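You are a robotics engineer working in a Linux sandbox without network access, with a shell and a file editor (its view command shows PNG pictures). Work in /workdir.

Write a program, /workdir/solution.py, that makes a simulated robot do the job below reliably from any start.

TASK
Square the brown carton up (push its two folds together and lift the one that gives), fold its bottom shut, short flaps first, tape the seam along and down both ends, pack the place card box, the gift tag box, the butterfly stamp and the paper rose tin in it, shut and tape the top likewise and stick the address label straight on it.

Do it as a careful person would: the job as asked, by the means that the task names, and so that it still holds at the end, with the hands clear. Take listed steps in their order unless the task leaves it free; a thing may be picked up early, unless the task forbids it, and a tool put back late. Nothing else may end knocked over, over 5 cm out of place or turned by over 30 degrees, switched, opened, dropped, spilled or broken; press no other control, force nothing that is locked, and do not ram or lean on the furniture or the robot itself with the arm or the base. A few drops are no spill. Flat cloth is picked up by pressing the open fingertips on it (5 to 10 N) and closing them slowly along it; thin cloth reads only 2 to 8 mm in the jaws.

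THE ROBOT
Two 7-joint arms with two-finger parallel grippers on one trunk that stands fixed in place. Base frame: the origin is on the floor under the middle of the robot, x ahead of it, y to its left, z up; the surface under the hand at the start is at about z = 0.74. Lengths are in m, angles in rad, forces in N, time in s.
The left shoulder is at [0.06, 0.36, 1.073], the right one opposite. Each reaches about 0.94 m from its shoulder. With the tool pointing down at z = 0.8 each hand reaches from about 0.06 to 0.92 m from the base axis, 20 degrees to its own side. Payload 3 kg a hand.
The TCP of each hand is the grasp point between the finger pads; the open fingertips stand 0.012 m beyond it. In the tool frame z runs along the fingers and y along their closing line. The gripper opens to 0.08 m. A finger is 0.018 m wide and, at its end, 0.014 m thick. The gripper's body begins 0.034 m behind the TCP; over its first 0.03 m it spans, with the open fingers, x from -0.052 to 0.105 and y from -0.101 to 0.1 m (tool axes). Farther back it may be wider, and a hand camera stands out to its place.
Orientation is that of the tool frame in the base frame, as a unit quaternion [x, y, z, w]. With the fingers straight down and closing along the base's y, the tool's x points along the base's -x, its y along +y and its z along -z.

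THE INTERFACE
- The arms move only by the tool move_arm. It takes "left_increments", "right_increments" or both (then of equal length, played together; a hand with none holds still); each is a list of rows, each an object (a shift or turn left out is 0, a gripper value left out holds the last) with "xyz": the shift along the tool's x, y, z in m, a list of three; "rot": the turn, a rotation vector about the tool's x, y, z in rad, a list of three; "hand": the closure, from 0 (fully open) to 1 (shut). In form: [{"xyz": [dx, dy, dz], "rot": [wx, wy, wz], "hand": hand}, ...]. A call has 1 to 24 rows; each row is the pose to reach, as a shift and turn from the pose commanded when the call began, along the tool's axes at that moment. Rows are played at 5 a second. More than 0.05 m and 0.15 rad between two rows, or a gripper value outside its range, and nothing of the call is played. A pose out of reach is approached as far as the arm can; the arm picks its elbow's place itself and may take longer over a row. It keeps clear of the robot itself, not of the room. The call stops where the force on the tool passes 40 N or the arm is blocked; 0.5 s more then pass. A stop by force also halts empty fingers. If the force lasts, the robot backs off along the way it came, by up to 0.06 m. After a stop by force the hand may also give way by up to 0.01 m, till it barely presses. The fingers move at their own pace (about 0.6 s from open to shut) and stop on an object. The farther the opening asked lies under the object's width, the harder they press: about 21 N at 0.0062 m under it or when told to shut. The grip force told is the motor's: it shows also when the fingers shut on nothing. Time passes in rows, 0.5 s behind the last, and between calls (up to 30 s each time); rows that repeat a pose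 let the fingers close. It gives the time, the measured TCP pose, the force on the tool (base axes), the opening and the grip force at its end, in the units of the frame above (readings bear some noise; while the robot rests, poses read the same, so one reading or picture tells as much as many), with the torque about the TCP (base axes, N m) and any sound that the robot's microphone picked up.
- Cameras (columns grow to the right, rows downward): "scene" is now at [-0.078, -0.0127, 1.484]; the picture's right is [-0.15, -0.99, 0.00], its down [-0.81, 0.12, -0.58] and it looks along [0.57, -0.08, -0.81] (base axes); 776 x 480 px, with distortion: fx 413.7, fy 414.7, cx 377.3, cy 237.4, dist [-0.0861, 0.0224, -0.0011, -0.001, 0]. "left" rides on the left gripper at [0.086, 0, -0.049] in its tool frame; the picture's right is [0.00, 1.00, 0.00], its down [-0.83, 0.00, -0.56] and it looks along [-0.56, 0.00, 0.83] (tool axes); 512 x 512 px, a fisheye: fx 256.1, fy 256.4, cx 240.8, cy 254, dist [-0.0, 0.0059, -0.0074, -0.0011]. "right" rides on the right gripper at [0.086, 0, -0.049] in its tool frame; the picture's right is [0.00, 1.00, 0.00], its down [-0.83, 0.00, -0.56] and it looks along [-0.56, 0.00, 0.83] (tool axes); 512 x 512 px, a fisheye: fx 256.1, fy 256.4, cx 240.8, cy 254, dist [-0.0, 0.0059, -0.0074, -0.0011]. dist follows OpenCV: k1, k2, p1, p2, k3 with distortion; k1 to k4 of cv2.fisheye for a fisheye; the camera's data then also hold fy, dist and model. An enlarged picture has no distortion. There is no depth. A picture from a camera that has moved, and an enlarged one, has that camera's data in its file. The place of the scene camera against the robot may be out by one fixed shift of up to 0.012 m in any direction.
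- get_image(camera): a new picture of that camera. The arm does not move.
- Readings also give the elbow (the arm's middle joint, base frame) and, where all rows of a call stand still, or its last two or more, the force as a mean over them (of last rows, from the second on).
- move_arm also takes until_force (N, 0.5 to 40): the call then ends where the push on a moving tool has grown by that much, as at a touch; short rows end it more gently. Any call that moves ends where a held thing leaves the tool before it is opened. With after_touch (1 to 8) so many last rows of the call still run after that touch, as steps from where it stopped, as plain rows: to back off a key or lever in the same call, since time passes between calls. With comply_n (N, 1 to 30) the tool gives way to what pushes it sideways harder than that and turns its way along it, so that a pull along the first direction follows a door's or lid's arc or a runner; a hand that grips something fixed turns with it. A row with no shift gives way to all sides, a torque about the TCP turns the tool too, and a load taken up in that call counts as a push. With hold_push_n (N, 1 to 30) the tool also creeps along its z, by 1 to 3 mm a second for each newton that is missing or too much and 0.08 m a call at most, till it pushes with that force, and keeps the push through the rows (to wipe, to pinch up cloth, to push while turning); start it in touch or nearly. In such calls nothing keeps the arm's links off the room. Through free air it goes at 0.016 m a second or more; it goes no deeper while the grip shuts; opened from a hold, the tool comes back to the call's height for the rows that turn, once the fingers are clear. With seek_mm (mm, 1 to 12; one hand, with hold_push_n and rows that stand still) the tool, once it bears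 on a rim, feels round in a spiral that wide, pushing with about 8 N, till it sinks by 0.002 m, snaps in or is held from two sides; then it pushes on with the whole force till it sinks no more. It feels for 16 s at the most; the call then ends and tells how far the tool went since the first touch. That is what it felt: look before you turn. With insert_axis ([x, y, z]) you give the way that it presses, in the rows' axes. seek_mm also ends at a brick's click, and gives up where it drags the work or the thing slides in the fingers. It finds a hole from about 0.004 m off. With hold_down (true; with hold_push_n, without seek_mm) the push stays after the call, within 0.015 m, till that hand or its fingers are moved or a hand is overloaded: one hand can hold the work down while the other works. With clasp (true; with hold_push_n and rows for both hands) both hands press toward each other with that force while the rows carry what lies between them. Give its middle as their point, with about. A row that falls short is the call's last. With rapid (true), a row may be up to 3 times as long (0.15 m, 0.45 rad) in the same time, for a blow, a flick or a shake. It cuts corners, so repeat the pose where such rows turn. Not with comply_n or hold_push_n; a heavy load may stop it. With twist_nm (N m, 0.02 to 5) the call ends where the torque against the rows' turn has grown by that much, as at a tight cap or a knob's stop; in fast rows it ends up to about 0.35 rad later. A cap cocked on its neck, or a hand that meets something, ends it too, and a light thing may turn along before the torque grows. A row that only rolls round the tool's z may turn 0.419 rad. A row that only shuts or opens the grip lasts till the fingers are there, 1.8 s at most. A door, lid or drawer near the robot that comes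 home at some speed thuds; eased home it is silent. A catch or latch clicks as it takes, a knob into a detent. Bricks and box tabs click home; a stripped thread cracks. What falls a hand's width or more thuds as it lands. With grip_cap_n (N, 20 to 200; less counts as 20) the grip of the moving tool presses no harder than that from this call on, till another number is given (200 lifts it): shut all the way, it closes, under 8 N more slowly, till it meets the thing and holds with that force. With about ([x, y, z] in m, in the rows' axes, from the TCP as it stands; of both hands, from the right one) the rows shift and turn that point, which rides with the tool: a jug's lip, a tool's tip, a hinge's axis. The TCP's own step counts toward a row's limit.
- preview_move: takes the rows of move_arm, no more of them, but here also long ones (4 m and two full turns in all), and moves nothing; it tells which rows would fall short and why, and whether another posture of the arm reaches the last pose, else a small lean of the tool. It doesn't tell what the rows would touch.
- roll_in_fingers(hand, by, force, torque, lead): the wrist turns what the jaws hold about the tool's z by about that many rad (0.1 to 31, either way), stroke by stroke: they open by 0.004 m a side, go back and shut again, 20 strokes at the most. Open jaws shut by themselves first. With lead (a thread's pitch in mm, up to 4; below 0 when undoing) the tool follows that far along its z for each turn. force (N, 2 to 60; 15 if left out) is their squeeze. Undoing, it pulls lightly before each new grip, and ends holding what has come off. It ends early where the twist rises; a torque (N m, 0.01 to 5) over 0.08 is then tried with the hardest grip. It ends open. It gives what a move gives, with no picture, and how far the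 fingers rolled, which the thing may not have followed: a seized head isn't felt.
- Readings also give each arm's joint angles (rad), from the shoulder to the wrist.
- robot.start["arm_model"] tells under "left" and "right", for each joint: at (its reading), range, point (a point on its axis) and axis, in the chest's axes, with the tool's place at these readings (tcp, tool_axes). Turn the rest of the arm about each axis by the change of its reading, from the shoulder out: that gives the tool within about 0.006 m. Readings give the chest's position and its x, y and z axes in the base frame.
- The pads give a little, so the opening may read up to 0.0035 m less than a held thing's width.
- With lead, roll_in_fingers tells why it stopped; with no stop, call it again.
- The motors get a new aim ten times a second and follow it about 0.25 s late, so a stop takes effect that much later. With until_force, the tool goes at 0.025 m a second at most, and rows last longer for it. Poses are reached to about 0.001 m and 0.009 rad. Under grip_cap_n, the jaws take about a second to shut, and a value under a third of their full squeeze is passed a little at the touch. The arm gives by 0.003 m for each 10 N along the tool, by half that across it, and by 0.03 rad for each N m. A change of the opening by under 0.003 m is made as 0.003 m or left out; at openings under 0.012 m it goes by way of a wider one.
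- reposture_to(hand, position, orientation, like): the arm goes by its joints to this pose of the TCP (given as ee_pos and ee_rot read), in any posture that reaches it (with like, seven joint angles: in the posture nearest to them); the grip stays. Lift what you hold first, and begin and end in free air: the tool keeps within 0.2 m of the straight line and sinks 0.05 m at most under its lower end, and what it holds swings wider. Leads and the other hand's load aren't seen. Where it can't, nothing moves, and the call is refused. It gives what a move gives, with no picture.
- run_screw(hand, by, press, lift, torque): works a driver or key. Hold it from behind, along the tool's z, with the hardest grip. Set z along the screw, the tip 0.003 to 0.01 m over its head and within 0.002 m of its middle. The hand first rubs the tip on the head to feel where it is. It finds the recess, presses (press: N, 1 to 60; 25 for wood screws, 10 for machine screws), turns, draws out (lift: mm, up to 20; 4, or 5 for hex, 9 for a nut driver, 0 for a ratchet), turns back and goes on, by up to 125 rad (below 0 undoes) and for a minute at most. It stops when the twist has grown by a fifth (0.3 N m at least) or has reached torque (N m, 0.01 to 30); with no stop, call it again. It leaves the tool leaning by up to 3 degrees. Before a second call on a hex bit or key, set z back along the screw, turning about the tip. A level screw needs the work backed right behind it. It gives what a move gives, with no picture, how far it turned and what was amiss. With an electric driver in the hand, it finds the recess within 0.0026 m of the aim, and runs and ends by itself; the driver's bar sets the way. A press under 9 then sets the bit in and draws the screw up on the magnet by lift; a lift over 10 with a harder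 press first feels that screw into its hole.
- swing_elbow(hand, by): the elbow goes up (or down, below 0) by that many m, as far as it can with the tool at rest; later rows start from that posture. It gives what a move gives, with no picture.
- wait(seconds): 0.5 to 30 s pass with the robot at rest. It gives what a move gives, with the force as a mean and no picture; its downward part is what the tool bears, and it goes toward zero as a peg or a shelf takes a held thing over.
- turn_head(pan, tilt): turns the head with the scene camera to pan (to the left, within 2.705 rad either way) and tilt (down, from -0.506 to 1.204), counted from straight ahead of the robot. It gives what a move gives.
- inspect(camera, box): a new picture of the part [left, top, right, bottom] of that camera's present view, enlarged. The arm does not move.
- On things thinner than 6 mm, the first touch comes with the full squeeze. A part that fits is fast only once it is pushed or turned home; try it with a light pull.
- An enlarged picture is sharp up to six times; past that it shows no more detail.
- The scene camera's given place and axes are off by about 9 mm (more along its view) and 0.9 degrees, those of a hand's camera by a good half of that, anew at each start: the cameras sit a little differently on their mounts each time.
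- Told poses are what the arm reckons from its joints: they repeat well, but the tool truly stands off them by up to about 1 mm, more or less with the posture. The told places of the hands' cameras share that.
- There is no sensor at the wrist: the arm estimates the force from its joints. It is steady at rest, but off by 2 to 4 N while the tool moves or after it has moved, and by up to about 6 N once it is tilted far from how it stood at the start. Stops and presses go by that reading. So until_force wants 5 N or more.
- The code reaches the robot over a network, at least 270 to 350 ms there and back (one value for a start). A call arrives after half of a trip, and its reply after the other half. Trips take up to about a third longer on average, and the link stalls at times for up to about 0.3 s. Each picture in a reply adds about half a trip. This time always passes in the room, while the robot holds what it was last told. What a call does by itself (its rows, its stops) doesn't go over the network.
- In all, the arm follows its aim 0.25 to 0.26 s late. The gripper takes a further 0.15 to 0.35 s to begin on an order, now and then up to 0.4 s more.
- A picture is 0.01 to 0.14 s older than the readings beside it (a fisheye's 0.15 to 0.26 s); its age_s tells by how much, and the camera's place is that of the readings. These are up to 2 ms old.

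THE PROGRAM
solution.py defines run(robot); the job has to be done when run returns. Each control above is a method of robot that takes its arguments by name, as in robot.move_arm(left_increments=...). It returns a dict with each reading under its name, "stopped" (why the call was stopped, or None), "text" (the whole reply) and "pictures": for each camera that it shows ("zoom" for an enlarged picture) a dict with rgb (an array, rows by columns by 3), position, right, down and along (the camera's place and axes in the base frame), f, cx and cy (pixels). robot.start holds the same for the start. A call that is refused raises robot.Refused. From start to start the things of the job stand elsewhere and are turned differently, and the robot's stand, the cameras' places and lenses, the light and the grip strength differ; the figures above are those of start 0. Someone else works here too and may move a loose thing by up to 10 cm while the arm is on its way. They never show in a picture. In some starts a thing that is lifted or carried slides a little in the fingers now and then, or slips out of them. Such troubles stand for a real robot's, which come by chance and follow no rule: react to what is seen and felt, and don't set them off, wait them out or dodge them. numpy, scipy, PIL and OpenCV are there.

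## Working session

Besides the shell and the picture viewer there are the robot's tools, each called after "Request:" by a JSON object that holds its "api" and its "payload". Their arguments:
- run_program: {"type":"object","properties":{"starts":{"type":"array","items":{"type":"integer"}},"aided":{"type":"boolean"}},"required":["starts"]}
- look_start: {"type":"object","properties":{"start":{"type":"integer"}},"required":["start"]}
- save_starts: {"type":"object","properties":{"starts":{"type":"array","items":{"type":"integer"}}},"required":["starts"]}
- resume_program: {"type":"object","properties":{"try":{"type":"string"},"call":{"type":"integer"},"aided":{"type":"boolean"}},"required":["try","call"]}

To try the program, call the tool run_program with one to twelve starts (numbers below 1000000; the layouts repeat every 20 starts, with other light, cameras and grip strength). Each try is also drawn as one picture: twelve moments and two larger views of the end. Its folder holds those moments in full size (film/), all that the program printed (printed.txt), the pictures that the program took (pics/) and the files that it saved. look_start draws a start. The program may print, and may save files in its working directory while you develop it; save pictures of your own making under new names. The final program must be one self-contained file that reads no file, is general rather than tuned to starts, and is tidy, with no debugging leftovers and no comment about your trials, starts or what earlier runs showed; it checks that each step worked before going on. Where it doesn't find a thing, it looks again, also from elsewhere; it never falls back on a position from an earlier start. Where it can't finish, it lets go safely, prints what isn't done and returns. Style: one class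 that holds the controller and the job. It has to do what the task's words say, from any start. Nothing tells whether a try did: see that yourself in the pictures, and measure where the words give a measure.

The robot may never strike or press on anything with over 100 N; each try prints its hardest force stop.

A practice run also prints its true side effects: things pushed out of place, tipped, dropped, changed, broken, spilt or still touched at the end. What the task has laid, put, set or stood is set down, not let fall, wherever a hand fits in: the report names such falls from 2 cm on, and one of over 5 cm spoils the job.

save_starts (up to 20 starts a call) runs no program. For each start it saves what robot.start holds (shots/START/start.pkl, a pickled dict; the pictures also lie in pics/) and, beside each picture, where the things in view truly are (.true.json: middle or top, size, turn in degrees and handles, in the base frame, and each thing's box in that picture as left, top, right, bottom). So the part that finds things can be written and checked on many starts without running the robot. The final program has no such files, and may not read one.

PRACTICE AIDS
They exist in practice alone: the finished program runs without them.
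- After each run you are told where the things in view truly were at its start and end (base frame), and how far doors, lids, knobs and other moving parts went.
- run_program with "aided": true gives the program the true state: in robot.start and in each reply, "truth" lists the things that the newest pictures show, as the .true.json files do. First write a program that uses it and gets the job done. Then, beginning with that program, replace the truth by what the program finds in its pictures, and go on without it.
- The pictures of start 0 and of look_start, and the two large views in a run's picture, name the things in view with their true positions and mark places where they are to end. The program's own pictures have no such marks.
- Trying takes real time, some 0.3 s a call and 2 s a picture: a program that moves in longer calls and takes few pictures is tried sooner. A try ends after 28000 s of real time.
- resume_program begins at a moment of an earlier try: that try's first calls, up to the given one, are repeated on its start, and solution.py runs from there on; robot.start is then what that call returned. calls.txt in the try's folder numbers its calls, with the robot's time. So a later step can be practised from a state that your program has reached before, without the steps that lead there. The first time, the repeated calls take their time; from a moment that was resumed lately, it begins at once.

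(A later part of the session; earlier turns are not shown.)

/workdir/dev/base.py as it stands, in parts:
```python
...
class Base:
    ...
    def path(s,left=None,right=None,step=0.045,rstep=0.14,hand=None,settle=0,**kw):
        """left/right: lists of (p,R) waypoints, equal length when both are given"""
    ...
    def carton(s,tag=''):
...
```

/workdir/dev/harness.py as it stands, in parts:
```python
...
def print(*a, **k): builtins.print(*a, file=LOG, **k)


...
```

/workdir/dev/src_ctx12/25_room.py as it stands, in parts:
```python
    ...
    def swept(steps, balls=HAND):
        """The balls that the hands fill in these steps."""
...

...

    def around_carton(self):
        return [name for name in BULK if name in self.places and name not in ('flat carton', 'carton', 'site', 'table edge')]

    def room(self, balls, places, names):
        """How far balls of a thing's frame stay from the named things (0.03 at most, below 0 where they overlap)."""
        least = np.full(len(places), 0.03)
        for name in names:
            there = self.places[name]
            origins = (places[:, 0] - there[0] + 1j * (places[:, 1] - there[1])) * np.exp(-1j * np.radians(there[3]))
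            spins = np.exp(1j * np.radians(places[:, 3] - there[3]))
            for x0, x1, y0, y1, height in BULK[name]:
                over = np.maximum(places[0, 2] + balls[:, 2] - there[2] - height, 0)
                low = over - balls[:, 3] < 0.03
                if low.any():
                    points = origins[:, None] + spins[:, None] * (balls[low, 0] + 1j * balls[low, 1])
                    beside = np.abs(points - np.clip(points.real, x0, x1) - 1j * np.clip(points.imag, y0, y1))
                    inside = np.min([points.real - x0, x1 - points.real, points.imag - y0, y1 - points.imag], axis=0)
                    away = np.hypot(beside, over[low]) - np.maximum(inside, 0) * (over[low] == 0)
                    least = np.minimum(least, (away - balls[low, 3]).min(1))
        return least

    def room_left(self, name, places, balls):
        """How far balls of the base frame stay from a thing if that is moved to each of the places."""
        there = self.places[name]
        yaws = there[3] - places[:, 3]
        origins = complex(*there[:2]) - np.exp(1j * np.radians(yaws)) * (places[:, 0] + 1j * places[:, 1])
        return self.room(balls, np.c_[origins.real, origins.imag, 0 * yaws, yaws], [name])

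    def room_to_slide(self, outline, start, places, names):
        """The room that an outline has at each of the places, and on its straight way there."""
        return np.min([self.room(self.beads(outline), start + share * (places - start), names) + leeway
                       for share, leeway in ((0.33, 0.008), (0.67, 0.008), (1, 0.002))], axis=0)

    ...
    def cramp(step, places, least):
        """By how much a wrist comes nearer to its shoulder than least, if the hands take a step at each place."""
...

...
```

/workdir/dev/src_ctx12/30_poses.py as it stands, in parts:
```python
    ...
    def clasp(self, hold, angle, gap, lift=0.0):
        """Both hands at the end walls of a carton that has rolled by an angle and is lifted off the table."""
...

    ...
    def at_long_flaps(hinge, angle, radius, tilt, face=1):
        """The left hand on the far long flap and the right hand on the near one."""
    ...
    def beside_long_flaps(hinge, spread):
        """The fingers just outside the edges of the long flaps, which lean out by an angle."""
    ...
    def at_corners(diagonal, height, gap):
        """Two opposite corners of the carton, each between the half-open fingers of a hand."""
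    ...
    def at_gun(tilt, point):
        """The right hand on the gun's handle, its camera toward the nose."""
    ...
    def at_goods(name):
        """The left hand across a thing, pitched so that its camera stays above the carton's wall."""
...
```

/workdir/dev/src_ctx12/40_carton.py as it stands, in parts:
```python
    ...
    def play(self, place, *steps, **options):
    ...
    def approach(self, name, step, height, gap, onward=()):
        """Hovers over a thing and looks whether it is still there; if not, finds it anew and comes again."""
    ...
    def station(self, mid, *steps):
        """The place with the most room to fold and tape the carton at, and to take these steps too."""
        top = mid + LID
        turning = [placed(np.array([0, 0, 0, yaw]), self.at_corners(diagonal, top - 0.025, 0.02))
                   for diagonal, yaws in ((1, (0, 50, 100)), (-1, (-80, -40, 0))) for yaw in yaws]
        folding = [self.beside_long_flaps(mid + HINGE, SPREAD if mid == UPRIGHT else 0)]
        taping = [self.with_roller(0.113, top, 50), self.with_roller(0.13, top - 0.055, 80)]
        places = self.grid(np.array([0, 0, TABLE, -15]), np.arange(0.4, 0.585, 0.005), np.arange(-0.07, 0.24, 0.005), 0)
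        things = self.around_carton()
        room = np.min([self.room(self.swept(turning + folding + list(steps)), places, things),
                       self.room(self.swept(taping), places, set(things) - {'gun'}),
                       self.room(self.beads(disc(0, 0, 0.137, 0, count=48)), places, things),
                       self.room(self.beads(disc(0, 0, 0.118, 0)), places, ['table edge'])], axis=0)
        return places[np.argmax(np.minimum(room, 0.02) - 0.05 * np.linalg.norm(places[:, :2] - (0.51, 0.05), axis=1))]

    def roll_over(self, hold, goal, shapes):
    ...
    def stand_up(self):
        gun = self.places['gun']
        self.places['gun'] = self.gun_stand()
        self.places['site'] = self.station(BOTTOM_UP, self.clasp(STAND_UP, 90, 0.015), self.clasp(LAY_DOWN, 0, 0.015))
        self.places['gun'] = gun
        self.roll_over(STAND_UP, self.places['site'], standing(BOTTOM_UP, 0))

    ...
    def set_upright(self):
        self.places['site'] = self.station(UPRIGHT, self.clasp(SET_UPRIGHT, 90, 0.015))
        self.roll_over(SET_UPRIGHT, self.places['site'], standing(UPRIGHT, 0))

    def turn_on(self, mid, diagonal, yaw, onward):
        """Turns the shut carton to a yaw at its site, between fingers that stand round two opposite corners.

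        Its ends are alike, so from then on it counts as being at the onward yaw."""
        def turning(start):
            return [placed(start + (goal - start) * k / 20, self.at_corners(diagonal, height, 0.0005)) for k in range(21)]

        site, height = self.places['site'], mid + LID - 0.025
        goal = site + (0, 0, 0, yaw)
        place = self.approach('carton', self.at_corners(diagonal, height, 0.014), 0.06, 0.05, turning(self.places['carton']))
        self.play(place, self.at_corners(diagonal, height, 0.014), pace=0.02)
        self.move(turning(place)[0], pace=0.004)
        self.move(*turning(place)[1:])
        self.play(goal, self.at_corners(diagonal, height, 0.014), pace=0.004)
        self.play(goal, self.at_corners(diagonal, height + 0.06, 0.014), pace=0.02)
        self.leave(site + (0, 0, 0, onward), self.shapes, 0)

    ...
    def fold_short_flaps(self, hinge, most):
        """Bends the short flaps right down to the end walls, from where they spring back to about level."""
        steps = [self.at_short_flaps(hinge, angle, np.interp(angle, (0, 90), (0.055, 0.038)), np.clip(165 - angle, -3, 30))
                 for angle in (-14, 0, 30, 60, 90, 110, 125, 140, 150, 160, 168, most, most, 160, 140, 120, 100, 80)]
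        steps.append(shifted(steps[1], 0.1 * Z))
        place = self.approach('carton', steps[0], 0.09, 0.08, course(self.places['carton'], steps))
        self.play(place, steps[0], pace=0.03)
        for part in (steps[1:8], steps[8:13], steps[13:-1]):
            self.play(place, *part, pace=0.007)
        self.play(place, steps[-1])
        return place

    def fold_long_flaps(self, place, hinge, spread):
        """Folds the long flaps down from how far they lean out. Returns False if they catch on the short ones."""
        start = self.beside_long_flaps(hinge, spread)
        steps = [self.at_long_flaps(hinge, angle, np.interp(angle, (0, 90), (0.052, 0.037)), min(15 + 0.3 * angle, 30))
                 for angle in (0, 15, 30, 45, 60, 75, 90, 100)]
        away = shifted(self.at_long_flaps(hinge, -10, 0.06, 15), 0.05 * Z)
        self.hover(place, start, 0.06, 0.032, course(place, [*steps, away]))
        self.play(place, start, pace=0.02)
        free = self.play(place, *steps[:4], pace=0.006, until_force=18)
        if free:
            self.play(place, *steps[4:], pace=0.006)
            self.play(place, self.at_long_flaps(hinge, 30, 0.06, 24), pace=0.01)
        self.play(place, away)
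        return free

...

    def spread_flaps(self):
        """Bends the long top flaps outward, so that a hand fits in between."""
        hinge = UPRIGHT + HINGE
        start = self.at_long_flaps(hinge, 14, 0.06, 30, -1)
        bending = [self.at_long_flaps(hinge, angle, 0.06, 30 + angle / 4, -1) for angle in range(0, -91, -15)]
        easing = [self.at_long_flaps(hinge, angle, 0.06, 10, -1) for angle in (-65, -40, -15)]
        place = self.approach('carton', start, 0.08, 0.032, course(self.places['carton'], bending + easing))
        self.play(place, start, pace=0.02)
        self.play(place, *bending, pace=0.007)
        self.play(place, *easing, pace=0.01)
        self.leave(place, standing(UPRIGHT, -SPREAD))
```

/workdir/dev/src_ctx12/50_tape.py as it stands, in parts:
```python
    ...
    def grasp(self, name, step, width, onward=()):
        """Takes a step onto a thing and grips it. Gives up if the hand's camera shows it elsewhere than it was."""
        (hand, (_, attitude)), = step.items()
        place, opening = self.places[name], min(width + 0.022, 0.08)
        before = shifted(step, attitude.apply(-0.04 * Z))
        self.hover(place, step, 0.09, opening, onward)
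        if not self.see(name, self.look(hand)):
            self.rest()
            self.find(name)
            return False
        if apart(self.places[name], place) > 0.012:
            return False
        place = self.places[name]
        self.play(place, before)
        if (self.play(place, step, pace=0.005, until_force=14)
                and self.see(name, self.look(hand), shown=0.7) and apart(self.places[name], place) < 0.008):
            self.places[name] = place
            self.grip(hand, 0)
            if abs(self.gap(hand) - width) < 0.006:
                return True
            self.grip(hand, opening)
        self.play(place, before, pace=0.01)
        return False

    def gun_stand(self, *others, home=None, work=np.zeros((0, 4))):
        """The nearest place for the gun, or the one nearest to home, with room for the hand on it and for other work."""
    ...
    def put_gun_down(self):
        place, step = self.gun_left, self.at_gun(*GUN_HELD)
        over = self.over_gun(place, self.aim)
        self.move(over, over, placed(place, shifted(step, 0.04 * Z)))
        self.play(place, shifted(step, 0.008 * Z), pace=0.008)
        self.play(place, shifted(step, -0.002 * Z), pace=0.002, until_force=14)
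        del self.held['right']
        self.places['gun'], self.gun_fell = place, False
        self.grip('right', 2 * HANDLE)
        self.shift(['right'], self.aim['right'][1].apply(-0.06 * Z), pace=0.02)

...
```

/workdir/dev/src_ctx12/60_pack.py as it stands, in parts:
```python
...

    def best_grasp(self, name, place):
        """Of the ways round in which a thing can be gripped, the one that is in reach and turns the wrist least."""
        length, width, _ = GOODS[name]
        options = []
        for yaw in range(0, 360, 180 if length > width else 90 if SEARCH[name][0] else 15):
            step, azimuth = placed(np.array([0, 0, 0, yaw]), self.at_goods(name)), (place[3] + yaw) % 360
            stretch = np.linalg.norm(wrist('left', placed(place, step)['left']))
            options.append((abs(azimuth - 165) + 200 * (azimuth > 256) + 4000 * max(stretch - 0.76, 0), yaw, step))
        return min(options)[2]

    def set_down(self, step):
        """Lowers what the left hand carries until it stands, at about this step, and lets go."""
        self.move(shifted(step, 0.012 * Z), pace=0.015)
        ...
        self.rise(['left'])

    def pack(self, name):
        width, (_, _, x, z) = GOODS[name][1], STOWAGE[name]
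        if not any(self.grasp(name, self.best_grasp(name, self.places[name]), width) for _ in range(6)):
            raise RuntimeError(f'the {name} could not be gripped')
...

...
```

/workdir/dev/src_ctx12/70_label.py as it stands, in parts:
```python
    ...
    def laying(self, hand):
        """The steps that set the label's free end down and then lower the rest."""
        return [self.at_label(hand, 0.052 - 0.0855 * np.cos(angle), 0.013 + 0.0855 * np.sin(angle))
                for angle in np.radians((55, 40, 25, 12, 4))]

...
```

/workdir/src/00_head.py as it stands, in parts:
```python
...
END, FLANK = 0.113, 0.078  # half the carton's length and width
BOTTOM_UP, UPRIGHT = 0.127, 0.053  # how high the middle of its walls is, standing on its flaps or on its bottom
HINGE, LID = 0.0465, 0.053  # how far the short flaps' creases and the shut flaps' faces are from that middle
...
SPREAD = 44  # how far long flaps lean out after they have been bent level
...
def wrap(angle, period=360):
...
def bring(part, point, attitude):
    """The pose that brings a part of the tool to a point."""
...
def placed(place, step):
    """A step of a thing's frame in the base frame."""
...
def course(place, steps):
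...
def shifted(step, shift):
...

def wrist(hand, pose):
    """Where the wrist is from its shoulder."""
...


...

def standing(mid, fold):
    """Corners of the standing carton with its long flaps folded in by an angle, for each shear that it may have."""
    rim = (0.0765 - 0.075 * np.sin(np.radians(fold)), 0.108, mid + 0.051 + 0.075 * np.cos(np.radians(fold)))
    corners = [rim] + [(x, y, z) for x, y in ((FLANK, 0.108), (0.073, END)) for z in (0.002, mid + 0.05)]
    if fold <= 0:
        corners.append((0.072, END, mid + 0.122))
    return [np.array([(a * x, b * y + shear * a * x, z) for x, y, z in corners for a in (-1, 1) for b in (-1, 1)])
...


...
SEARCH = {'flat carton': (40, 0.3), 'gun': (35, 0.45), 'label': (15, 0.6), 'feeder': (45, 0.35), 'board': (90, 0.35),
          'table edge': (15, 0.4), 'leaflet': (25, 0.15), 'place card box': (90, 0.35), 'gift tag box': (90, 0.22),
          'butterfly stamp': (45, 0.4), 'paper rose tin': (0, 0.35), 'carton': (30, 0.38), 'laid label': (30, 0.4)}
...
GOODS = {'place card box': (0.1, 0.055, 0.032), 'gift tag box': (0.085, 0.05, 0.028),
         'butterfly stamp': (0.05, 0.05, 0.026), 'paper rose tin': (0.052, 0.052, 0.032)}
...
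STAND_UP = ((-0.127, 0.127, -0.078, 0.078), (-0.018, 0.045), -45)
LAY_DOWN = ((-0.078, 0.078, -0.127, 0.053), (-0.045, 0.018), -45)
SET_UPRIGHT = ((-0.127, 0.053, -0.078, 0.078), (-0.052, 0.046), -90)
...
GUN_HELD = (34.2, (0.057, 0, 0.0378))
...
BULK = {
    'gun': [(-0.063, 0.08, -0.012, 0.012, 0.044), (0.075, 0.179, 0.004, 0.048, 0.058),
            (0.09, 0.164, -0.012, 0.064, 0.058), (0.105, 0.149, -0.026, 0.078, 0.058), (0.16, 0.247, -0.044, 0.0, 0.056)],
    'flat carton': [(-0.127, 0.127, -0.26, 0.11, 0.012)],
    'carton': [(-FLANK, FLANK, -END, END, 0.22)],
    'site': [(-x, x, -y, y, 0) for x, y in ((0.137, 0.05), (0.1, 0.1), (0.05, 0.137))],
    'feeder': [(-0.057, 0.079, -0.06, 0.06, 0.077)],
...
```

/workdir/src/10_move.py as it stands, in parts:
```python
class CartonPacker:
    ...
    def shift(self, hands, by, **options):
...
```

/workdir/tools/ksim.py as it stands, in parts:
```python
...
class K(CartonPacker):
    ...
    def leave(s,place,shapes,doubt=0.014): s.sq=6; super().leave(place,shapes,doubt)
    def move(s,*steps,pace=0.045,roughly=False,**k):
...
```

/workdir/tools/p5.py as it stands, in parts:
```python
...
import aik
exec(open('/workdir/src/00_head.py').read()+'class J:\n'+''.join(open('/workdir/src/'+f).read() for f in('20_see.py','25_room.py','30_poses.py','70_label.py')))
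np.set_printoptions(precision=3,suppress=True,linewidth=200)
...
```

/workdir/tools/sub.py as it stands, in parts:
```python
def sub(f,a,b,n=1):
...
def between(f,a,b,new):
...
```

```bash
cd /workdir; python3 - <<'E'
exec(open('/workdir/tools/sub.py').read())
between('25_room.py','''    def around_carton(self):''','''    def room_to_slide(''','''    def around_carton(self):
        return [name for name in BULK if name in self.places and name not in ('flat carton', 'carton', 'site', 'table edge')]

    @staticmethod
    def clearance(balls, places, there, blocks):
        """How far balls that are put at each of the places stay from blocks: 0.03 at most, below 0 if they overlap."""
        least = np.full(len(places), 0.03)
        origins = (places[:, 0] - there[0] + 1j * (places[:, 1] - there[1])) * np.exp(-1j * np.radians(there[3]))
        spins = np.exp(1j * np.radians(places[:, 3] - there[3]))
        for x0, x1, y0, y1, height in blocks:
            over = np.maximum(places[0, 2] + balls[:, 2] - there[2] - height, 0)
            low = over - balls[:, 3] < 0.03
            if low.any():
                points = origins[:, None] + spins[:, None] * (balls[low, 0] + 1j * balls[low, 1])
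                beside = np.abs(points - np.clip(points.real, x0, x1) - 1j * np.clip(points.imag, y0, y1))
                inside = np.min([points.real - x0, x1 - points.real, points.imag - y0, y1 - points.imag], axis=0)
                away = np.hypot(beside, over[low]) - np.maximum(inside, 0) * (over[low] == 0)
                least = np.minimum(least, (away - balls[low, 3]).min(1))
        return least

    def room(self, balls, places, names):
        """How far balls of a thing's frame stay from the named things, with that thing at each of the places."""
        return np.min([self.clearance(balls, places, self.places[name], BULK[name]) for name in names], axis=0)

    def room_left(self, name, places, balls):
        """How far balls of the base frame stay from a thing if that is put at each of the places."""
        origins = -np.exp(-1j * np.radians(places[:, 3])) * (places[:, 0] + 1j * places[:, 1])
        return self.clearance(balls, np.c_[origins.real, origins.imag, -places[:, 2:]], np.zeros(4), BULK[name])

''')
sub('00_head.py','''    'site': [''','''    'open carton': [(-0.13, 0.13, -0.108, 0.108, 0.157), (-FLANK, FLANK, -0.117, 0.117, 0.177)],
    'site': [''')
between('60_pack.py','''    def best_grasp(''','''    def set_down(''','''    def grasps(self, name, cartons):
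        """The ways round in which a thing can be gripped, and their merits with the open carton at each of the places.

        What counts is room for the hand, reach, and little turning on the way to the carton."""
        (length, width, _), place, steps, merits = GOODS[name], self.places[name], [], []
        for yaw in range(0, 360, 180 if length > width else 90 if SEARCH[name][0] else 15):
            steps.append(placed(np.array([0, 0, 0, yaw]), self.at_goods(name)))
            step = placed(place, steps[-1])
            hand = self.swept([step, backed(step, 0.04)])
            room = np.minimum(self.room_left('open carton', cartons, hand), self.room(hand, np.zeros((1, 4)), ['leaflet']))
            stretch = max(np.linalg.norm(wrist('left', step['left'])) - 0.76, 0)
            merits.append(np.minimum(room, 0.02) - abs(wrap(place[3] + yaw - 165)) / 20000 - stretch)
        return steps, np.array(merits)

    def best_grasp(self, name):
        steps, merits = self.grasps(name, self.places['carton'][None])
        return steps[merits.argmax()]

''')
sub('60_pack.py','self.best_grasp(name, self.places[name])','self.best_grasp(name)',0)
sub('00_head.py','''def wrist(hand, pose):''','''def backed(step, way):
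    """A step drawn back along the fingers."""
    return {hand: bring(way * Z, *pose) for hand, pose in step.items()}


def wrist(hand, pose):''')
sub('50_tape.py','''        (hand, (_, attitude)), = step.items()
        place, opening = self.places[name], min(width + 0.022, 0.08)
        before = shifted(step, attitude.apply(-0.04 * Z))
''','''        hand, = step
        place, opening, before = self.places[name], min(width + 0.022, 0.08), backed(step, 0.04)
''')
sub('50_tape.py','''        self.shift(['right'], self.aim['right'][1].apply(-0.06 * Z), pace=0.02)''','''        self.move(backed({'right': self.aim['right']}, 0.06), pace=0.02)''')
sub('40_carton.py','''        return places[np.argmax(np.minimum(room, 0.02) - 0.05 * np.linalg.norm(places[:, :2] - (0.51, 0.05), axis=1))]
''','''        if mid == UPRIGHT:
            room = np.min([room] + [self.grasps(name, places)[1].max(0) + 0.004 for name in GOODS], axis=0)
        return places[np.argmax(np.minimum(room, 0.02) - 0.05 * np.linalg.norm(places[:, :2] - (0.51, 0.05), axis=1))]
''')
# look again before the long flaps
between('40_carton.py','''    def fold_long_flaps(''','''    def spread_flaps(''','''    def fold_long_flaps(self, hinge, spread):
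        """Folds the long flaps down from how far they lean out. Returns False if they catch on the short ones."""
        start = self.beside_long_flaps(hinge, spread)
        steps = [self.at_long_flaps(hinge, angle, np.interp(angle, (0, 90), (0.052, 0.037)), min(15 + 0.3 * angle, 30))
                 for angle in (0, 15, 30, 45, 60, 75, 90, 100)]
        away = shifted(self.at_long_flaps(hinge, -10, 0.06, 15), 0.05 * Z)
        place = self.approach('carton', start, 0.06, 0.032, course(self.places['carton'], [*steps, away]))
        free = self.play(place, start, *steps[:4], pace=0.006, until_force=18)
        if free:
            self.play(place, *steps[4:], pace=0.006)
            self.play(place, self.at_long_flaps(hinge, 30, 0.06, 24), pace=0.01)
        self.play(place, away)
        return free

    def fold_flaps(self, mid, spread):
        for most in (175, 180, 184):
            self.fold_short_flaps(mid + HINGE, most)
            self.shapes = standing(mid, -spread, short_flaps=False)
            if self.fold_long_flaps(mid + HINGE, spread):
                return self.leave(self.places['carton'], standing(mid, 42))
        raise RuntimeError('the long flaps catch on the short ones')

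''')
sub('40_carton.py','''        self.play(place, steps[-1])
        return place
''','''        self.play(place, steps[-1])
''')
sub('00_head.py','''def standing(mid, fold):''','''def standing(mid, fold, short_flaps=False):''')
sub('00_head.py','''    if fold <= 0:
''','''    if short_flaps:
''')
sub('00_head.py','''    """Corners of the standing carton with its long flaps folded in by an angle, for each shear that it may have."""''','''    """Corners of the standing carton for each shear that it may have.

    Its long flaps are folded in by an angle, and its short ones may still stand up."""''')
sub('40_carton.py','standing(mid, -spread, short_flaps=False)','standing(mid, -spread)')
sub('40_carton.py','standing(BOTTOM_UP, 0))','standing(BOTTOM_UP, 0, True))')
sub('40_carton.py','standing(UPRIGHT, 0))','standing(UPRIGHT, 0, True))')
sub('40_carton.py','standing(UPRIGHT, -SPREAD))','standing(UPRIGHT, -SPREAD, True))')
sub('40_carton.py','''            return [placed(start + (goal - start) * k / 20, self.at_corners(diagonal, height, 0.0005)) for k in range(21)]
''','''            return [placed(start + (goal - start) * k / 20, self.at_corners(diagonal, height, 0.0005)) for k in range(21)]
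''')
sub('40_carton.py','''        self.move(*turning(place)[1:])
''','''        for first in (0, 5, 10, 15):
            self.places['carton'] = place + (goal - place) * (first + 2.5) / 20
            self.move(*turning(place)[first + 1:first + 6])
''')
sub('70_label.py','0.052 - 0.0855','0.059 - 0.0855')
E
cat > /tmp/st.py <<'E'
import sys; sys.path.insert(0,'/workdir/tools')
exec(open('/workdir/tools/ksim.py').read().split("if __name__")[0])
for k in range(20):
    s=start(k); s.places['carton']=s.places.pop('flat carton'); s.places['gun']=s.gun_stand()
    t=time.time(); b=s.station(BOTTOM_UP, s.clasp(STAND_UP, 90, 0.015), s.clasp(LAY_DOWN, 0, 0.015)); p=s.station(UPRIGHT, s.clasp(SET_UPRIGHT, 90, 0.015)); s.places['carton']=p
    o=[]
    for n in GOODS:
        st,m=s.grasps(n,p[None]); i=m.argmax(); a=placed(s.places[n],st[i])['left']; o.append('%3.0f/%3.0f'%(m.max()*1e3,np.degrees(np.arctan2(*a[1].apply(X)[1::-1]))%360))
    g=np.array([p]); top=UPRIGHT+LID
    cr=lambda st,pl: s.cramp(st,pl[None],0.36)[0]
    print(k,b[:2],p[:2],*o,'gun room %.3f'%s.room(s.swept([s.at_gun(*GUN_HELD)]),s.places['gun'][None],['carton'])[0],'cramp',np.array([cr(s.clasp(STAND_UP,90,0.03),b),cr(s.clasp(LAY_DOWN,0,0.03),b),cr(s.clasp(SET_UPRIGHT,90,0.03),p)]))
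E
python3 /tmp/st.py
```

```text
0 [0.425 0.025] [0.42 0.03]  16/ 82  16/ 82  15/267  19/180 gun room 0.030 cramp [0.032 0.139 0.048]
1 [0.56 0.1 ] [0.475 0.145]  18/122  18/121  17/216  20/165 gun room 0.030 cramp [0. 0. 0.]
2 [0.52 0.09] [0.55 0.08]  16/246  16/246  16/251  18/210 gun room 0.030 cramp [0.    0.029 0.   ]
3 [0.57 0.05] [0.57 0.05]  20/158  20/159  16/253  16/ 90 gun room 0.030 cramp [0. 0. 0.]
4 [0.52 0.06] [0.52 0.1 ]  18/118  18/118  18/213  20/165 gun room 0.030 cramp [0.    0.038 0.   ]
5 [0.42  0.115] [0.49 0.16]  17/ 99  17/ 99  19/194  20/165 gun room 0.030 cramp [0.019 0.107 0.   ]
6 [0.57 0.05] [0.565 0.045]  16/ 76  16/ 76  20/172  20/165 gun room 0.030 cramp [0. 0. 0.]
7 [0.51  0.085] [0.555 0.11 ]  19/192  19/191  18/197  20/165 gun room 0.030 cramp [0.   0.04 0.  ]
8 [0.52  0.105] [0.525 0.085]  16/253  16/254  20/169  20/165 gun room 0.030 cramp [0.    0.023 0.   ]
9 [0.475 0.075] [0.52  0.095]  15/264  12/264  19/178  20/165 gun room 0.030 cramp [0.    0.076 0.   ]
10 [0.455 0.235] [0.43 0.23]  18/130  14/129  18/135  20/165 gun room 0.030 cramp [0.    0.002 0.   ]
11 [0.57 0.05] [0.575 0.06 ]  18/213  18/213  18/128  20/165 gun room 0.030 cramp [0. 0. 0.]
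12 [0.54 0.16] [0.47 0.23]  19/189  19/189  19/194  20/165 gun room 0.030 cramp [0. 0. 0.]
13 [0.515 0.125] [0.44 0.14]  18/211  18/212  18/126  20/165 gun room 0.030 cramp [0.    0.019 0.001]
14 [0.43  0.105] [0.425 0.085]  12/171  20/174  19/176  20/165 gun room 0.030 cramp [0.013 0.104 0.033]
15 [0.505 0.05 ] [0.49 0.06]  19/184  19/183  19/189  20/165 gun room 0.030 cramp [0.    0.055 0.   ]
16 [0.465 0.145] [0.51  0.225]  17/225  14/ 45  18/140  17/210 gun room 0.030 cramp [0.    0.053 0.   ]
17 [0.515 0.07 ] [0.51 0.06]  19/189  19/188  19/194  16/ 90 gun room 0.030 cramp [0.   0.04 0.  ]
18 [0.415 0.005] [0.425 0.005]  16/238  16/238  19/153  20/165 gun room 0.030 cramp [0.043 0.152 0.044]
19 [0.455 0.155] [0.425 0.145]  19/190  19/190  19/195  20/165 gun room 0.030 cramp [0.    0.055 0.013]
```

```bash
cd /workdir; python3 tools/build.py 0 14
```

```text
(no output)
```

Request:
{"api": "run_program", "payload": {"starts": [60,70,79,72,74,78], "aided": true}}

```text
start 60: the program ran to its end; ended at 135 s after 53 calls; force stops 0; side effects: none; picture: runs/082_start60/film.png
truly, at the start (base frame, m): brown carton middle [0.365, 0.015, 0.742], turned -88.0 degrees; place card box middle [0.489, 0.374, 0.762], turned -8.0 degrees; brown carton inside top [0.32, 0.013, 0.818], turned -88.0 degrees; gift tag box middle [0.582, 0.364, 0.76], turned -8.0 degrees; butterfly stamp middle [0.471, 0.243, 0.759], turned -3.0 degrees; paper rose tin middle [0.564, 0.23, 0.762], turned -8.0 degrees; address label middle [0.44, -0.511, 0.815], turned -108.0 degrees; carton leaflet middle [0.714, -0.139, 0.873], turned -89.0 degrees; order board middle [0.527, 0.306, 0.743], turned -8.0 degrees; brown carton back top flap middle [0.458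, -0.132, 0.751], turned to 0.0 degrees (shut 90.0, open 0.0); brown carton front top flap middle [0.453, 0.017, 0.742], turned to 0.0 degrees (shut 90.0, open 0.0); red parcel tape gun middle [0.404, -0.316, 0.769], turned 3.0 degrees; brown carton left top flap middle [0.448, 0.052, 0.748], turned to 0.0 degrees (shut 90.0, open 0.0); brown carton back wall middle [0.369, -0.135, 0.751], turned to 178.0 degrees (shut 90.0, open 0.0); brown carton left wall middle [0.363, 0.05, 0.748], turned to 2.0 degrees (shut 90.0, open 0.0); brown carton left bottom flap middle [0.279, 0.047, 0.748], turned to 0.0 degrees (shut 90.0, open 0.0)
truly, at the end (base frame, m): brown carton middle [0.365, 0.015, 0.742], turned -88.0 degrees; place card box middle [0.489, 0.374, 0.762], turned -8.0 degrees; brown carton inside top [0.32, 0.013, 0.818], turned -88.0 degrees; gift tag box middle [0.582, 0.364, 0.76], turned -8.0 degrees; butterfly stamp middle [0.471, 0.243, 0.759], turned -3.0 degrees; paper rose tin middle [0.564, 0.23, 0.762], turned -8.0 degrees; address label middle [0.44, -0.511, 0.815], turned -108.0 degrees; label feeder middle [0.464, -0.519, 0.777], turned -108.0 degrees; order board middle [0.527, 0.306, 0.743], turned -8.0 degrees; red parcel tape gun middle [0.404, -0.316, 0.769], turned 3.0 degrees; carton leaflet middle [0.714, -0.139, 0.873], turned -89.0 degrees; brown carton right top flap middle [0.455, -0.168, 0.744], turned to -0.0 degrees (shut 90.0, open 0.0); brown carton back top flap middle [0.458, -0.132, 0.751], turned to 0.0 degrees (shut 90.0, open 0.0)
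truly, parts that move: brown carton back top flap turns from 90 (shut) to 0 (open) degrees: 0 at the start, 0 to 0 on the way, 0 at the end; brown carton front top flap turns from 90 (shut) to 0 (open) degrees: 0 at the start, 0 to 0 on the way, 0 at the end; brown carton left top flap turns from 90 (shut) to 0 (open) degrees: 0 at the start, 0 to 0 on the way, 0 at the end; brown carton back wall turns from 90 (shut) to 0 (open) degrees: 178 at the start, 178 to 178 on the way, 178 at the end; brown carton left wall turns from 90 (shut) to 0 (open) degrees: 2 at the start, 2 to 2 on the way, 2 at the end; brown carton left bottom flap turns from 90 (shut) to 0 (open) degrees: 0 at the start, 0 to 0 on the way, 0 at the end; brown carton right top flap turns from 90 (shut) to 0 (open) degrees: -0 at the start, -0 to -0 on the way, -0 at the end; brown carton right wall turns from 90 (shut) to 0 (open) degrees: 2 at the start, 2 to 2 on the way, 2 at the end

start 70: the program ran to its end; ended at 1278 s after 564 calls; force stops 0; side effects: none; picture: runs/082_start70/film.png
truly, at the start (base frame, m): brown carton middle [0.439, 0.207, 0.742], turned -79.0 degrees; place card box middle [0.639, 0.53, 0.762], turned -140.0 degrees; brown carton inside top [0.395, 0.198, 0.818], turned -79.0 degrees; gift tag box middle [0.569, 0.467, 0.76], turned -140.0 degrees; butterfly stamp middle [0.554, 0.631, 0.759], turned -135.0 degrees; paper rose tin middle [0.482, 0.57, 0.762], turned -140.0 degrees; address label middle [0.406, -0.306, 0.815], turned -82.0 degrees; brown carton back wall middle [0.468, 0.06, 0.751], turned to 178.0 degrees (shut 90.0, open 0.0); brown carton back top flap middle [0.555, 0.077, 0.751], turned to -0.0 degrees (shut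 90.0, open 0.0); brown carton back bottom flap middle [0.381, 0.042, 0.751], turned to 0.0 degrees (shut 90.0, open 0.0); red parcel tape gun middle [0.414, -0.124, 0.769], turned -12.0 degrees; carton leaflet middle [0.705, 0.156, 0.873], turned -89.0 degrees; brown carton front top flap middle [0.526, 0.224, 0.742], turned to 0.0 degrees (shut 90.0, open 0.0); brown carton front bottom flap middle [0.352, 0.189, 0.742], turned to 0.0 degrees (shut 90.0, open 0.0); brown carton left wall middle [0.432, 0.241, 0.748], turned to 2.0 degrees (shut 90.0, open 0.0); brown carton left top flap middle [0.515, 0.258, 0.748], turned to 0.0 degrees (shut 90.0, open 0.0)
truly, at the end (base frame, m): brown carton middle [0.501, 0.219, 0.792], turned -106.0 degrees; address label middle [0.454, 0.225, 0.845], turned 164.0 degrees; brown carton left top flap middle [0.447, 0.307, 0.839], turned to 90.0 degrees (shut 90.0, open 0.0); brown carton front top flap middle [0.464, 0.229, 0.843], turned to 90.3 degrees (shut 90.0, open 0.0); brown carton left wall middle [0.456, 0.344, 0.792], turned to 87.5 degrees (shut 90.0, open 0.0); brown carton back top flap middle [0.388, 0.244, 0.843], turned to 90.1 degrees (shut 90.0, open 0.0); label feeder middle [0.432, -0.302, 0.777], turned -82.0 degrees; order board middle [0.563, 0.547, 0.743], turned -140.0 degrees; carton leaflet middle [0.705, 0.156, 0.873], turned -89.0 degrees; tea towel middle [0.695, -0.586, 0.756], its own corners [[0.67, -0.513, 0.741], [0.567, -0.609, 0.741], [0.812, -0.639, 0.744], [0.743, -0.471, 0.742]], 28% lying open; brown carton right top flap middle [0.404, 0.166, 0.839], turned to 90.0 degrees (shut 90.0, open 0.0); brown carton back wall middle [0.351, 0.255, 0.792], turned to 92.5 degrees (shut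 90.0, open 0.0); red parcel tape gun middle [0.415, -0.126, 0.769], turned -14.0 degrees; brown carton right wall middle [0.395, 0.129, 0.792], turned to 87.5 degrees (shut 90.0, open 0.0)
truly, parts that move: brown carton back wall turns from 90 (shut) to 0 (open) degrees: 178 at the start, 45.6 to 178 on the way, 92.5 at the end; brown carton back top flap turns from 90 (shut) to 0 (open) degrees: -0 at the start, -87.9 to 90.3 on the way, 90.1 at the end; brown carton back bottom flap turns from 90 (shut) to 0 (open) degrees: 0 at the start, 0 to 90.3 on the way, 90 at the end; brown carton front top flap turns from 90 (shut) to 0 (open) degrees: 0 at the start, -87 to 90.3 on the way, 90.3 at the end; brown carton front bottom flap turns from 90 (shut) to 0 (open) degrees: 0 at the start, 0 to 90.3 on the way, 90 at the end; brown carton left wall turns from 90 (shut) to 0 (open) degrees: 2 at the start, 2 to 134.4 on the way, 87.5 at the end; brown carton left top flap turns from 90 (shut) to 0 (open) degrees: 0 at the start, 0 to 166.9 on the way, 90 at the end; brown carton right bottom flap turns from 90 (shut) to 0 (open) degrees: -0 at the start, -0 to 169.2 on the way, 89.7 at the end

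start 79: the program ran to its end; ended at 191 s after 62 calls; force stops 0; side effects: none; picture: runs/082_start79/film.png
truly, at the start (base frame, m): brown carton middle [0.356, 0.149, 0.742], turned -85.0 degrees; place card box middle [0.442, 0.388, 0.762], turned 100.0 degrees; brown carton inside top [0.312, 0.146, 0.818], turned -85.0 degrees; gift tag box middle [0.423, 0.48, 0.76], turned 100.0 degrees; butterfly stamp middle [0.572, 0.41, 0.759], turned 105.0 degrees; paper rose tin middle [0.556, 0.502, 0.762], turned 100.0 degrees; address label middle [0.468, -0.418, 0.815], turned -94.0 degrees; brown carton back top flap middle [0.457, 0.008, 0.751], turned to 0.0 degrees (shut 90.0, open 0.0); brown carton back wall middle [0.369, 0.0, 0.751], turned to 178.0 degrees (shut 90.0, open 0.0); carton leaflet middle [0.722, 0.074, 0.873], turned -83.0 degrees; brown carton front top flap middle [0.445, 0.157, 0.742], turned to 0.0 degrees (shut 90.0, open 0.0); order board middle [0.495, 0.444, 0.743], turned 100.0 degrees; brown carton left top flap middle [0.438, 0.192, 0.748], turned to 0.0 degrees (shut 90.0, open 0.0); brown carton back bottom flap middle [0.28, -0.008, 0.751], turned to 0.0 degrees (shut 90.0, open 0.0); brown carton left wall middle [0.353, 0.184, 0.748], turned to 2.0 degrees (shut 90.0, open 0.0); red parcel tape gun middle [0.402, -0.231, 0.769], turned 0.0 degrees
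truly, at the end (base frame, m): brown carton middle [0.356, 0.149, 0.742], turned -85.0 degrees; place card box middle [0.442, 0.388, 0.762], turned 100.0 degrees; brown carton inside top [0.312, 0.146, 0.818], turned -85.0 degrees; gift tag box middle [0.423, 0.48, 0.76], turned 100.0 degrees; butterfly stamp middle [0.572, 0.41, 0.759], turned 105.0 degrees; paper rose tin middle [0.556, 0.502, 0.762], turned 100.0 degrees; address label middle [0.468, -0.418, 0.815], turned -94.0 degrees; label feeder middle [0.494, -0.42, 0.777], turned -94.0 degrees; order board middle [0.495, 0.444, 0.743], turned 100.0 degrees; red parcel tape gun middle [0.464, -0.261, 0.769], turned -12.0 degrees; brown carton left top flap middle [0.438, 0.192, 0.748], turned to 0.0 degrees (shut 90.0, open 0.0); carton leaflet middle [0.722, 0.074, 0.873], turned -83.0 degrees; tea towel middle [0.695, -0.686, 0.756], its own corners [[0.67, -0.613, 0.741], [0.567, -0.709, 0.741], [0.812, -0.739, 0.744], [0.743, -0.571, 0.742]], 28% lying open; brown carton front top flap middle [0.445, 0.157, 0.742], turned to 0.0 degrees (shut 90.0, open 0.0)
truly, parts that move: brown carton back top flap turns from 90 (shut) to 0 (open) degrees: 0 at the start, 0 to 0 on the way, 0 at the end; brown carton back wall turns from 90 (shut) to 0 (open) degrees: 178 at the start, 178 to 178 on the way, 178 at the end; brown carton front top flap turns from 90 (shut) to 0 (open) degrees: 0 at the start, 0 to 0 on the way, 0 at the end; brown carton left top flap turns from 90 (shut) to 0 (open) degrees: 0 at the start, 0 to 0 on the way, 0 at the end; brown carton back bottom flap turns from 90 (shut) to 0 (open) degrees: 0 at the start, 0 to 0 on the way, 0 at the end; brown carton left wall turns from 90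 (shut) to 0 (open) degrees: 2 at the start, 2 to 2 on the way, 2 at the end; brown carton right wall turns from 90 (shut) to 0 (open) degrees: 2 at the start, 2 to 2 on the way, 2 at the end; brown carton right top flap turns from 90 (shut) to 0 (open) degrees: -0 at the start, -0 to -0 on the way, -0 at the end

start 72: the program ran to its end; ended at 1235 s after 577 calls; force stops 0; side effects: none; picture: runs/082_start72/film.png
truly, at the start (base frame, m): brown carton middle [0.487, 0.25, 0.742], turned -83.0 degrees; place card box middle [0.551, 0.504, 0.762], turned 99.0 degrees; brown carton inside top [0.443, 0.245, 0.818], turned -83.0 degrees; gift tag box middle [0.534, 0.597, 0.76], turned 99.0 degrees; butterfly stamp middle [0.681, 0.524, 0.759], turned 104.0 degrees; paper rose tin middle [0.667, 0.617, 0.762], turned 99.0 degrees; address label middle [0.476, -0.317, 0.815], turned -105.0 degrees; brown carton back wall middle [0.505, 0.101, 0.751], turned to 178.0 degrees (shut 90.0, open 0.0); brown carton back top flap middle [0.593, 0.111, 0.751], turned to 0.0 degrees (shut 90.0, open 0.0); brown carton back bottom flap middle [0.416, 0.091, 0.751], turned to 0.0 degrees (shut 90.0, open 0.0); carton leaflet middle [0.776, 0.078, 0.873], turned -95.0 degrees; brown carton front top flap middle [0.576, 0.26, 0.742], turned to 0.0 degrees (shut 90.0, open 0.0); brown carton left wall middle [0.483, 0.285, 0.748], turned to 2.0 degrees (shut 90.0, open 0.0); brown carton front bottom flap middle [0.399, 0.24, 0.742], turned to 0.0 degrees (shut 90.0, open 0.0); red parcel tape gun middle [0.477, -0.132, 0.769], turned 10.0 degrees; brown carton left top flap middle [0.568, 0.295, 0.748], turned to 0.0 degrees (shut 90.0, open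 0.0)
truly, at the end (base frame, m): brown carton middle [0.543, 0.21, 0.792], turned -107.0 degrees; address label middle [0.499, 0.211, 0.845], turned 163.0 degrees; brown carton left top flap middle [0.492, 0.3, 0.839], turned to 90.0 degrees (shut 90.0, open 0.0); brown carton left wall middle [0.502, 0.337, 0.792], turned to 87.6 degrees (shut 90.0, open 0.0); brown carton front top flap middle [0.506, 0.222, 0.843], turned to 90.3 degrees (shut 90.0, open 0.0); label feeder middle [0.502, -0.325, 0.777], turned -107.0 degrees; brown carton back top flap middle [0.431, 0.239, 0.843], turned to 90.1 degrees (shut 90.0, open 0.0); brown carton right top flap middle [0.445, 0.161, 0.839], turned to 90.0 degrees (shut 90.0, open 0.0); order board middle [0.605, 0.56, 0.743], turned 99.0 degrees; brown carton back wall middle [0.394, 0.251, 0.792], turned to 92.4 degrees (shut 90.0, open 0.0); tea towel middle [0.745, -0.586, 0.756], its own corners [[0.72, -0.513, 0.741], [0.617, -0.609, 0.741], [0.862, -0.639, 0.744], [0.793, -0.471, 0.742]], 28% lying open; red parcel tape gun middle [0.464, -0.136, 0.769], turned 3.0 degrees; brown carton right wall middle [0.435, 0.124, 0.792], turned to 87.6 degrees (shut 90.0, open 0.0); carton leaflet middle [0.776, 0.078, 0.873], turned -95.0 degrees
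truly, parts that move: brown carton back wall turns from 90 (shut) to 0 (open) degrees: 178 at the start, 45.6 to 178 on the way, 92.4 at the end; brown carton back top flap turns from 90 (shut) to 0 (open) degrees: 0 at the start, -86.8 to 90.3 on the way, 90.1 at the end; brown carton back bottom flap turns from 90 (shut) to 0 (open) degrees: 0 at the start, 0 to 90.3 on the way, 90 at the end; brown carton front top flap turns from 90 (shut) to 0 (open) degrees: 0 at the start, -87 to 90.3 on the way, 90.3 at the end; brown carton left wall turns from 90 (shut) to 0 (open) degrees: 2 at the start, 2 to 134.4 on the way, 87.6 at the end; brown carton front bottom flap turns from 90 (shut) to 0 (open) degrees: 0 at the start, 0 to 90.3 on the way, 90 at the end; brown carton left top flap turns from 90 (shut) to 0 (open) degrees: 0 at the start, 0 to 165.9 on the way, 90 at the end; brown carton left bottom flap turns from 90 (shut) to 0 (open) degrees: 0 at the start, 0 to 164.6 on the way, 89.7 at the end

start 74: the program ran to its end; ended at 1084 s after 478 calls; force stops 0; side effects: carton back top is still touched; carton front top is still touched; oc gun is still touched; picture: runs/082_start74/film.png
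truly, at the start (base frame, m): brown carton middle [0.415, 0.064, 0.742], turned -66.0 degrees; place card box middle [0.416, 0.329, 0.762], turned 81.0 degrees; brown carton inside top [0.374, 0.046, 0.818], turned -66.0 degrees; gift tag box middle [0.428, 0.423, 0.76], turned 81.0 degrees; butterfly stamp middle [0.546, 0.309, 0.759], turned 86.0 degrees; paper rose tin middle [0.561, 0.402, 0.762], turned 81.0 degrees; address label middle [0.499, -0.448, 0.815], turned -82.0 degrees; brown carton back top flap middle [0.556, -0.038, 0.751], turned to 0.0 degrees (shut 90.0, open 0.0); brown carton back wall middle [0.475, -0.074, 0.751], turned to 178.0 degrees (shut 90.0, open 0.0); brown carton front top flap middle [0.496, 0.099, 0.742], turned to 0.0 degrees (shut 90.0, open 0.0); carton leaflet middle [0.768, 0.045, 0.873], turned -98.0 degrees; brown carton back bottom flap middle [0.393, -0.109, 0.751], turned to 0.0 degrees (shut 90.0, open 0.0); brown carton left top flap middle [0.479, 0.13, 0.748], turned to 0.0 degrees (shut 90.0, open 0.0); brown carton left wall middle [0.401, 0.096, 0.748], turned to 2.0 degrees (shut 90.0, open 0.0); order board middle [0.484, 0.366, 0.743], turned 81.0 degrees; brown carton front bottom flap middle [0.333, 0.028, 0.742], turned to 0.0 degrees (shut 90.0, open 0.0)
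truly, at the end (base frame, m): brown carton middle [0.497, 0.065, 0.792], turned -107.0 degrees; paper rose tin middle [0.407, 0.088, 0.819], turned -101.0 degrees; address label middle [0.499, -0.448, 0.815], turned -82.0 degrees; brown carton left top flap middle [0.447, 0.155, 0.839], turned to 90.0 degrees (shut 90.0, open 0.0); red parcel tape gun middle [0.479, -0.284, 0.903], turned 11.0 degrees; brown carton front top flap middle [0.461, 0.076, 0.843], turned to 90.3 degrees (shut 90.0, open 0.0); brown carton back top flap middle [0.386, 0.094, 0.843], turned to 90.3 degrees (shut 90.0, open 0.0); brown carton back wall middle [0.349, 0.105, 0.792], turned to 92.3 degrees (shut 90.0, open 0.0); brown carton back bottom flap middle [0.386, 0.094, 0.742], turned to 90.0 degrees (shut 90.0, open 0.0); brown carton right top flap middle [0.4, 0.015, 0.839], turned to 90.3 degrees (shut 90.0, open 0.0); brown carton right bottom flap middle [0.4, 0.015, 0.745], turned to 89.7 degrees (shut 90.0, open 0.0); brown carton right wall middle [0.39, -0.021, 0.792], turned to 87.7 degrees (shut 90.0, open 0.0); label feeder middle [0.524, -0.444, 0.777], turned -82.0 degrees; order board middle [0.484, 0.366, 0.743], turned 81.0 degrees; carton leaflet middle [0.768, 0.045, 0.873], turned -98.0 degrees
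truly, parts that move: brown carton back top flap turns from 90 (shut) to 0 (open) degrees: 0 at the start, -87.9 to 90.3 on the way, 90.3 at the end; brown carton back wall turns from 90 (shut) to 0 (open) degrees: 178 at the start, 45.6 to 178 on the way, 92.3 at the end; brown carton front top flap turns from 90 (shut) to 0 (open) degrees: 0 at the start, -87 to 90.3 on the way, 90.3 at the end; brown carton back bottom flap turns from 90 (shut) to 0 (open) degrees: 0 at the start, 0 to 90.3 on the way, 90 at the end; brown carton left top flap turns from 90 (shut) to 0 (open) degrees: 0 at the start, 0 to 163.7 on the way, 90 at the end; brown carton left wall turns from 90 (shut) to 0 (open) degrees: 2 at the start, 2 to 134.4 on the way, 87.7 at the end; brown carton front bottom flap turns from 90 (shut) to 0 (open) degrees: 0 at the start, 0 to 90.3 on the way, 90 at the end; brown carton right bottom flap turns from 90 (shut) to 0 (open) degrees: -0 at the start, -0 to 167.1 on the way, 89.7 at the end

start 78: the program ran to its end; ended at 1188 s after 561 calls; force stops 0; side effects: none; picture: runs/082_start78/film.png
truly, at the start (base frame, m): brown carton middle [0.452, 0.01, 0.742], turned -79.0 degrees; place card box middle [0.463, 0.24, 0.762], turned 148.0 degrees; brown carton inside top [0.408, 0.001, 0.818], turned -79.0 degrees; gift tag box middle [0.381, 0.287, 0.76], turned 148.0 degrees; butterfly stamp middle [0.533, 0.352, 0.759], turned 153.0 degrees; paper rose tin middle [0.453, 0.402, 0.762], turned 148.0 degrees; address label middle [0.501, -0.527, 0.815], turned -70.0 degrees; order board middle [0.456, 0.318, 0.743], turned 148.0 degrees; brown carton back top flap middle [0.567, -0.12, 0.751], turned to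 0.0 degrees (shut 90.0, open 0.0); brown carton back wall middle [0.48, -0.137, 0.751], turned to 178.0 degrees (shut 90.0, open 0.0); brown carton front top flap middle [0.539, 0.027, 0.742], turned to 0.0 degrees (shut 90.0, open 0.0); brown carton back bottom flap middle [0.393, -0.154, 0.751], turned to 0.0 degrees (shut 90.0, open 0.0); brown carton left top flap middle [0.528, 0.06, 0.748], turned to 0.0 degrees (shut 90.0, open 0.0); brown carton left wall middle [0.445, 0.044, 0.748], turned to 2.0 degrees (shut 90.0, open 0.0); brown carton front bottom flap middle [0.364, -0.007, 0.742], turned to 0.0 degrees (shut 90.0, open 0.0); brown carton left bottom flap middle [0.362, 0.028, 0.748], turned to 0.0 degrees (shut 90.0, open 0.0)
truly, at the end (base frame, m): brown carton middle [0.498, -0.01, 0.792], turned -109.0 degrees; paper rose tin middle [0.404, 0.015, 0.819], turned -36.0 degrees; address label middle [0.454, -0.001, 0.845], turned -18.0 degrees; label feeder middle [0.525, -0.518, 0.777], turned -70.0 degrees; red parcel tape gun middle [0.486, -0.321, 0.769], turned 8.0 degrees; order board middle [0.456, 0.318, 0.743], turned 148.0 degrees; brown carton left wall middle [0.46, 0.118, 0.792], turned to 87.5 degrees (shut 90.0, open 0.0); brown carton left top flap middle [0.449, 0.081, 0.839], turned to 90.0 degrees (shut 90.0, open 0.0)
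truly, parts that move: brown carton back top flap turns from 90 (shut) to 0 (open) degrees: 0 at the start, -87.9 to 90.3 on the way, 90.1 at the end; brown carton back wall turns from 90 (shut) to 0 (open) degrees: 178 at the start, 45.8 to 178 on the way, 92.5 at the end; brown carton front top flap turns from 90 (shut) to 0 (open) degrees: 0 at the start, -86.9 to 90.3 on the way, 90.3 at the end; brown carton back bottom flap turns from 90 (shut) to 0 (open) degrees: 0 at the start, 0 to 90.3 on the way, 90 at the end; brown carton left top flap turns from 90 (shut) to 0 (open) degrees: 0 at the start, 0 to 168.4 on the way, 90 at the end; brown carton left wall turns from 90 (shut) to 0 (open) degrees: 2 at the start, 2 to 134.2 on the way, 87.5 at the end; brown carton front bottom flap turns from 90 (shut) to 0 (open) degrees: 0 at the start, 0 to 90.3 on the way, 90 at the end; brown carton left bottom flap turns from 90 (shut) to 0 (open) degrees: 0 at the start, 0 to 168.7 on the way, 89.7 at the end
```

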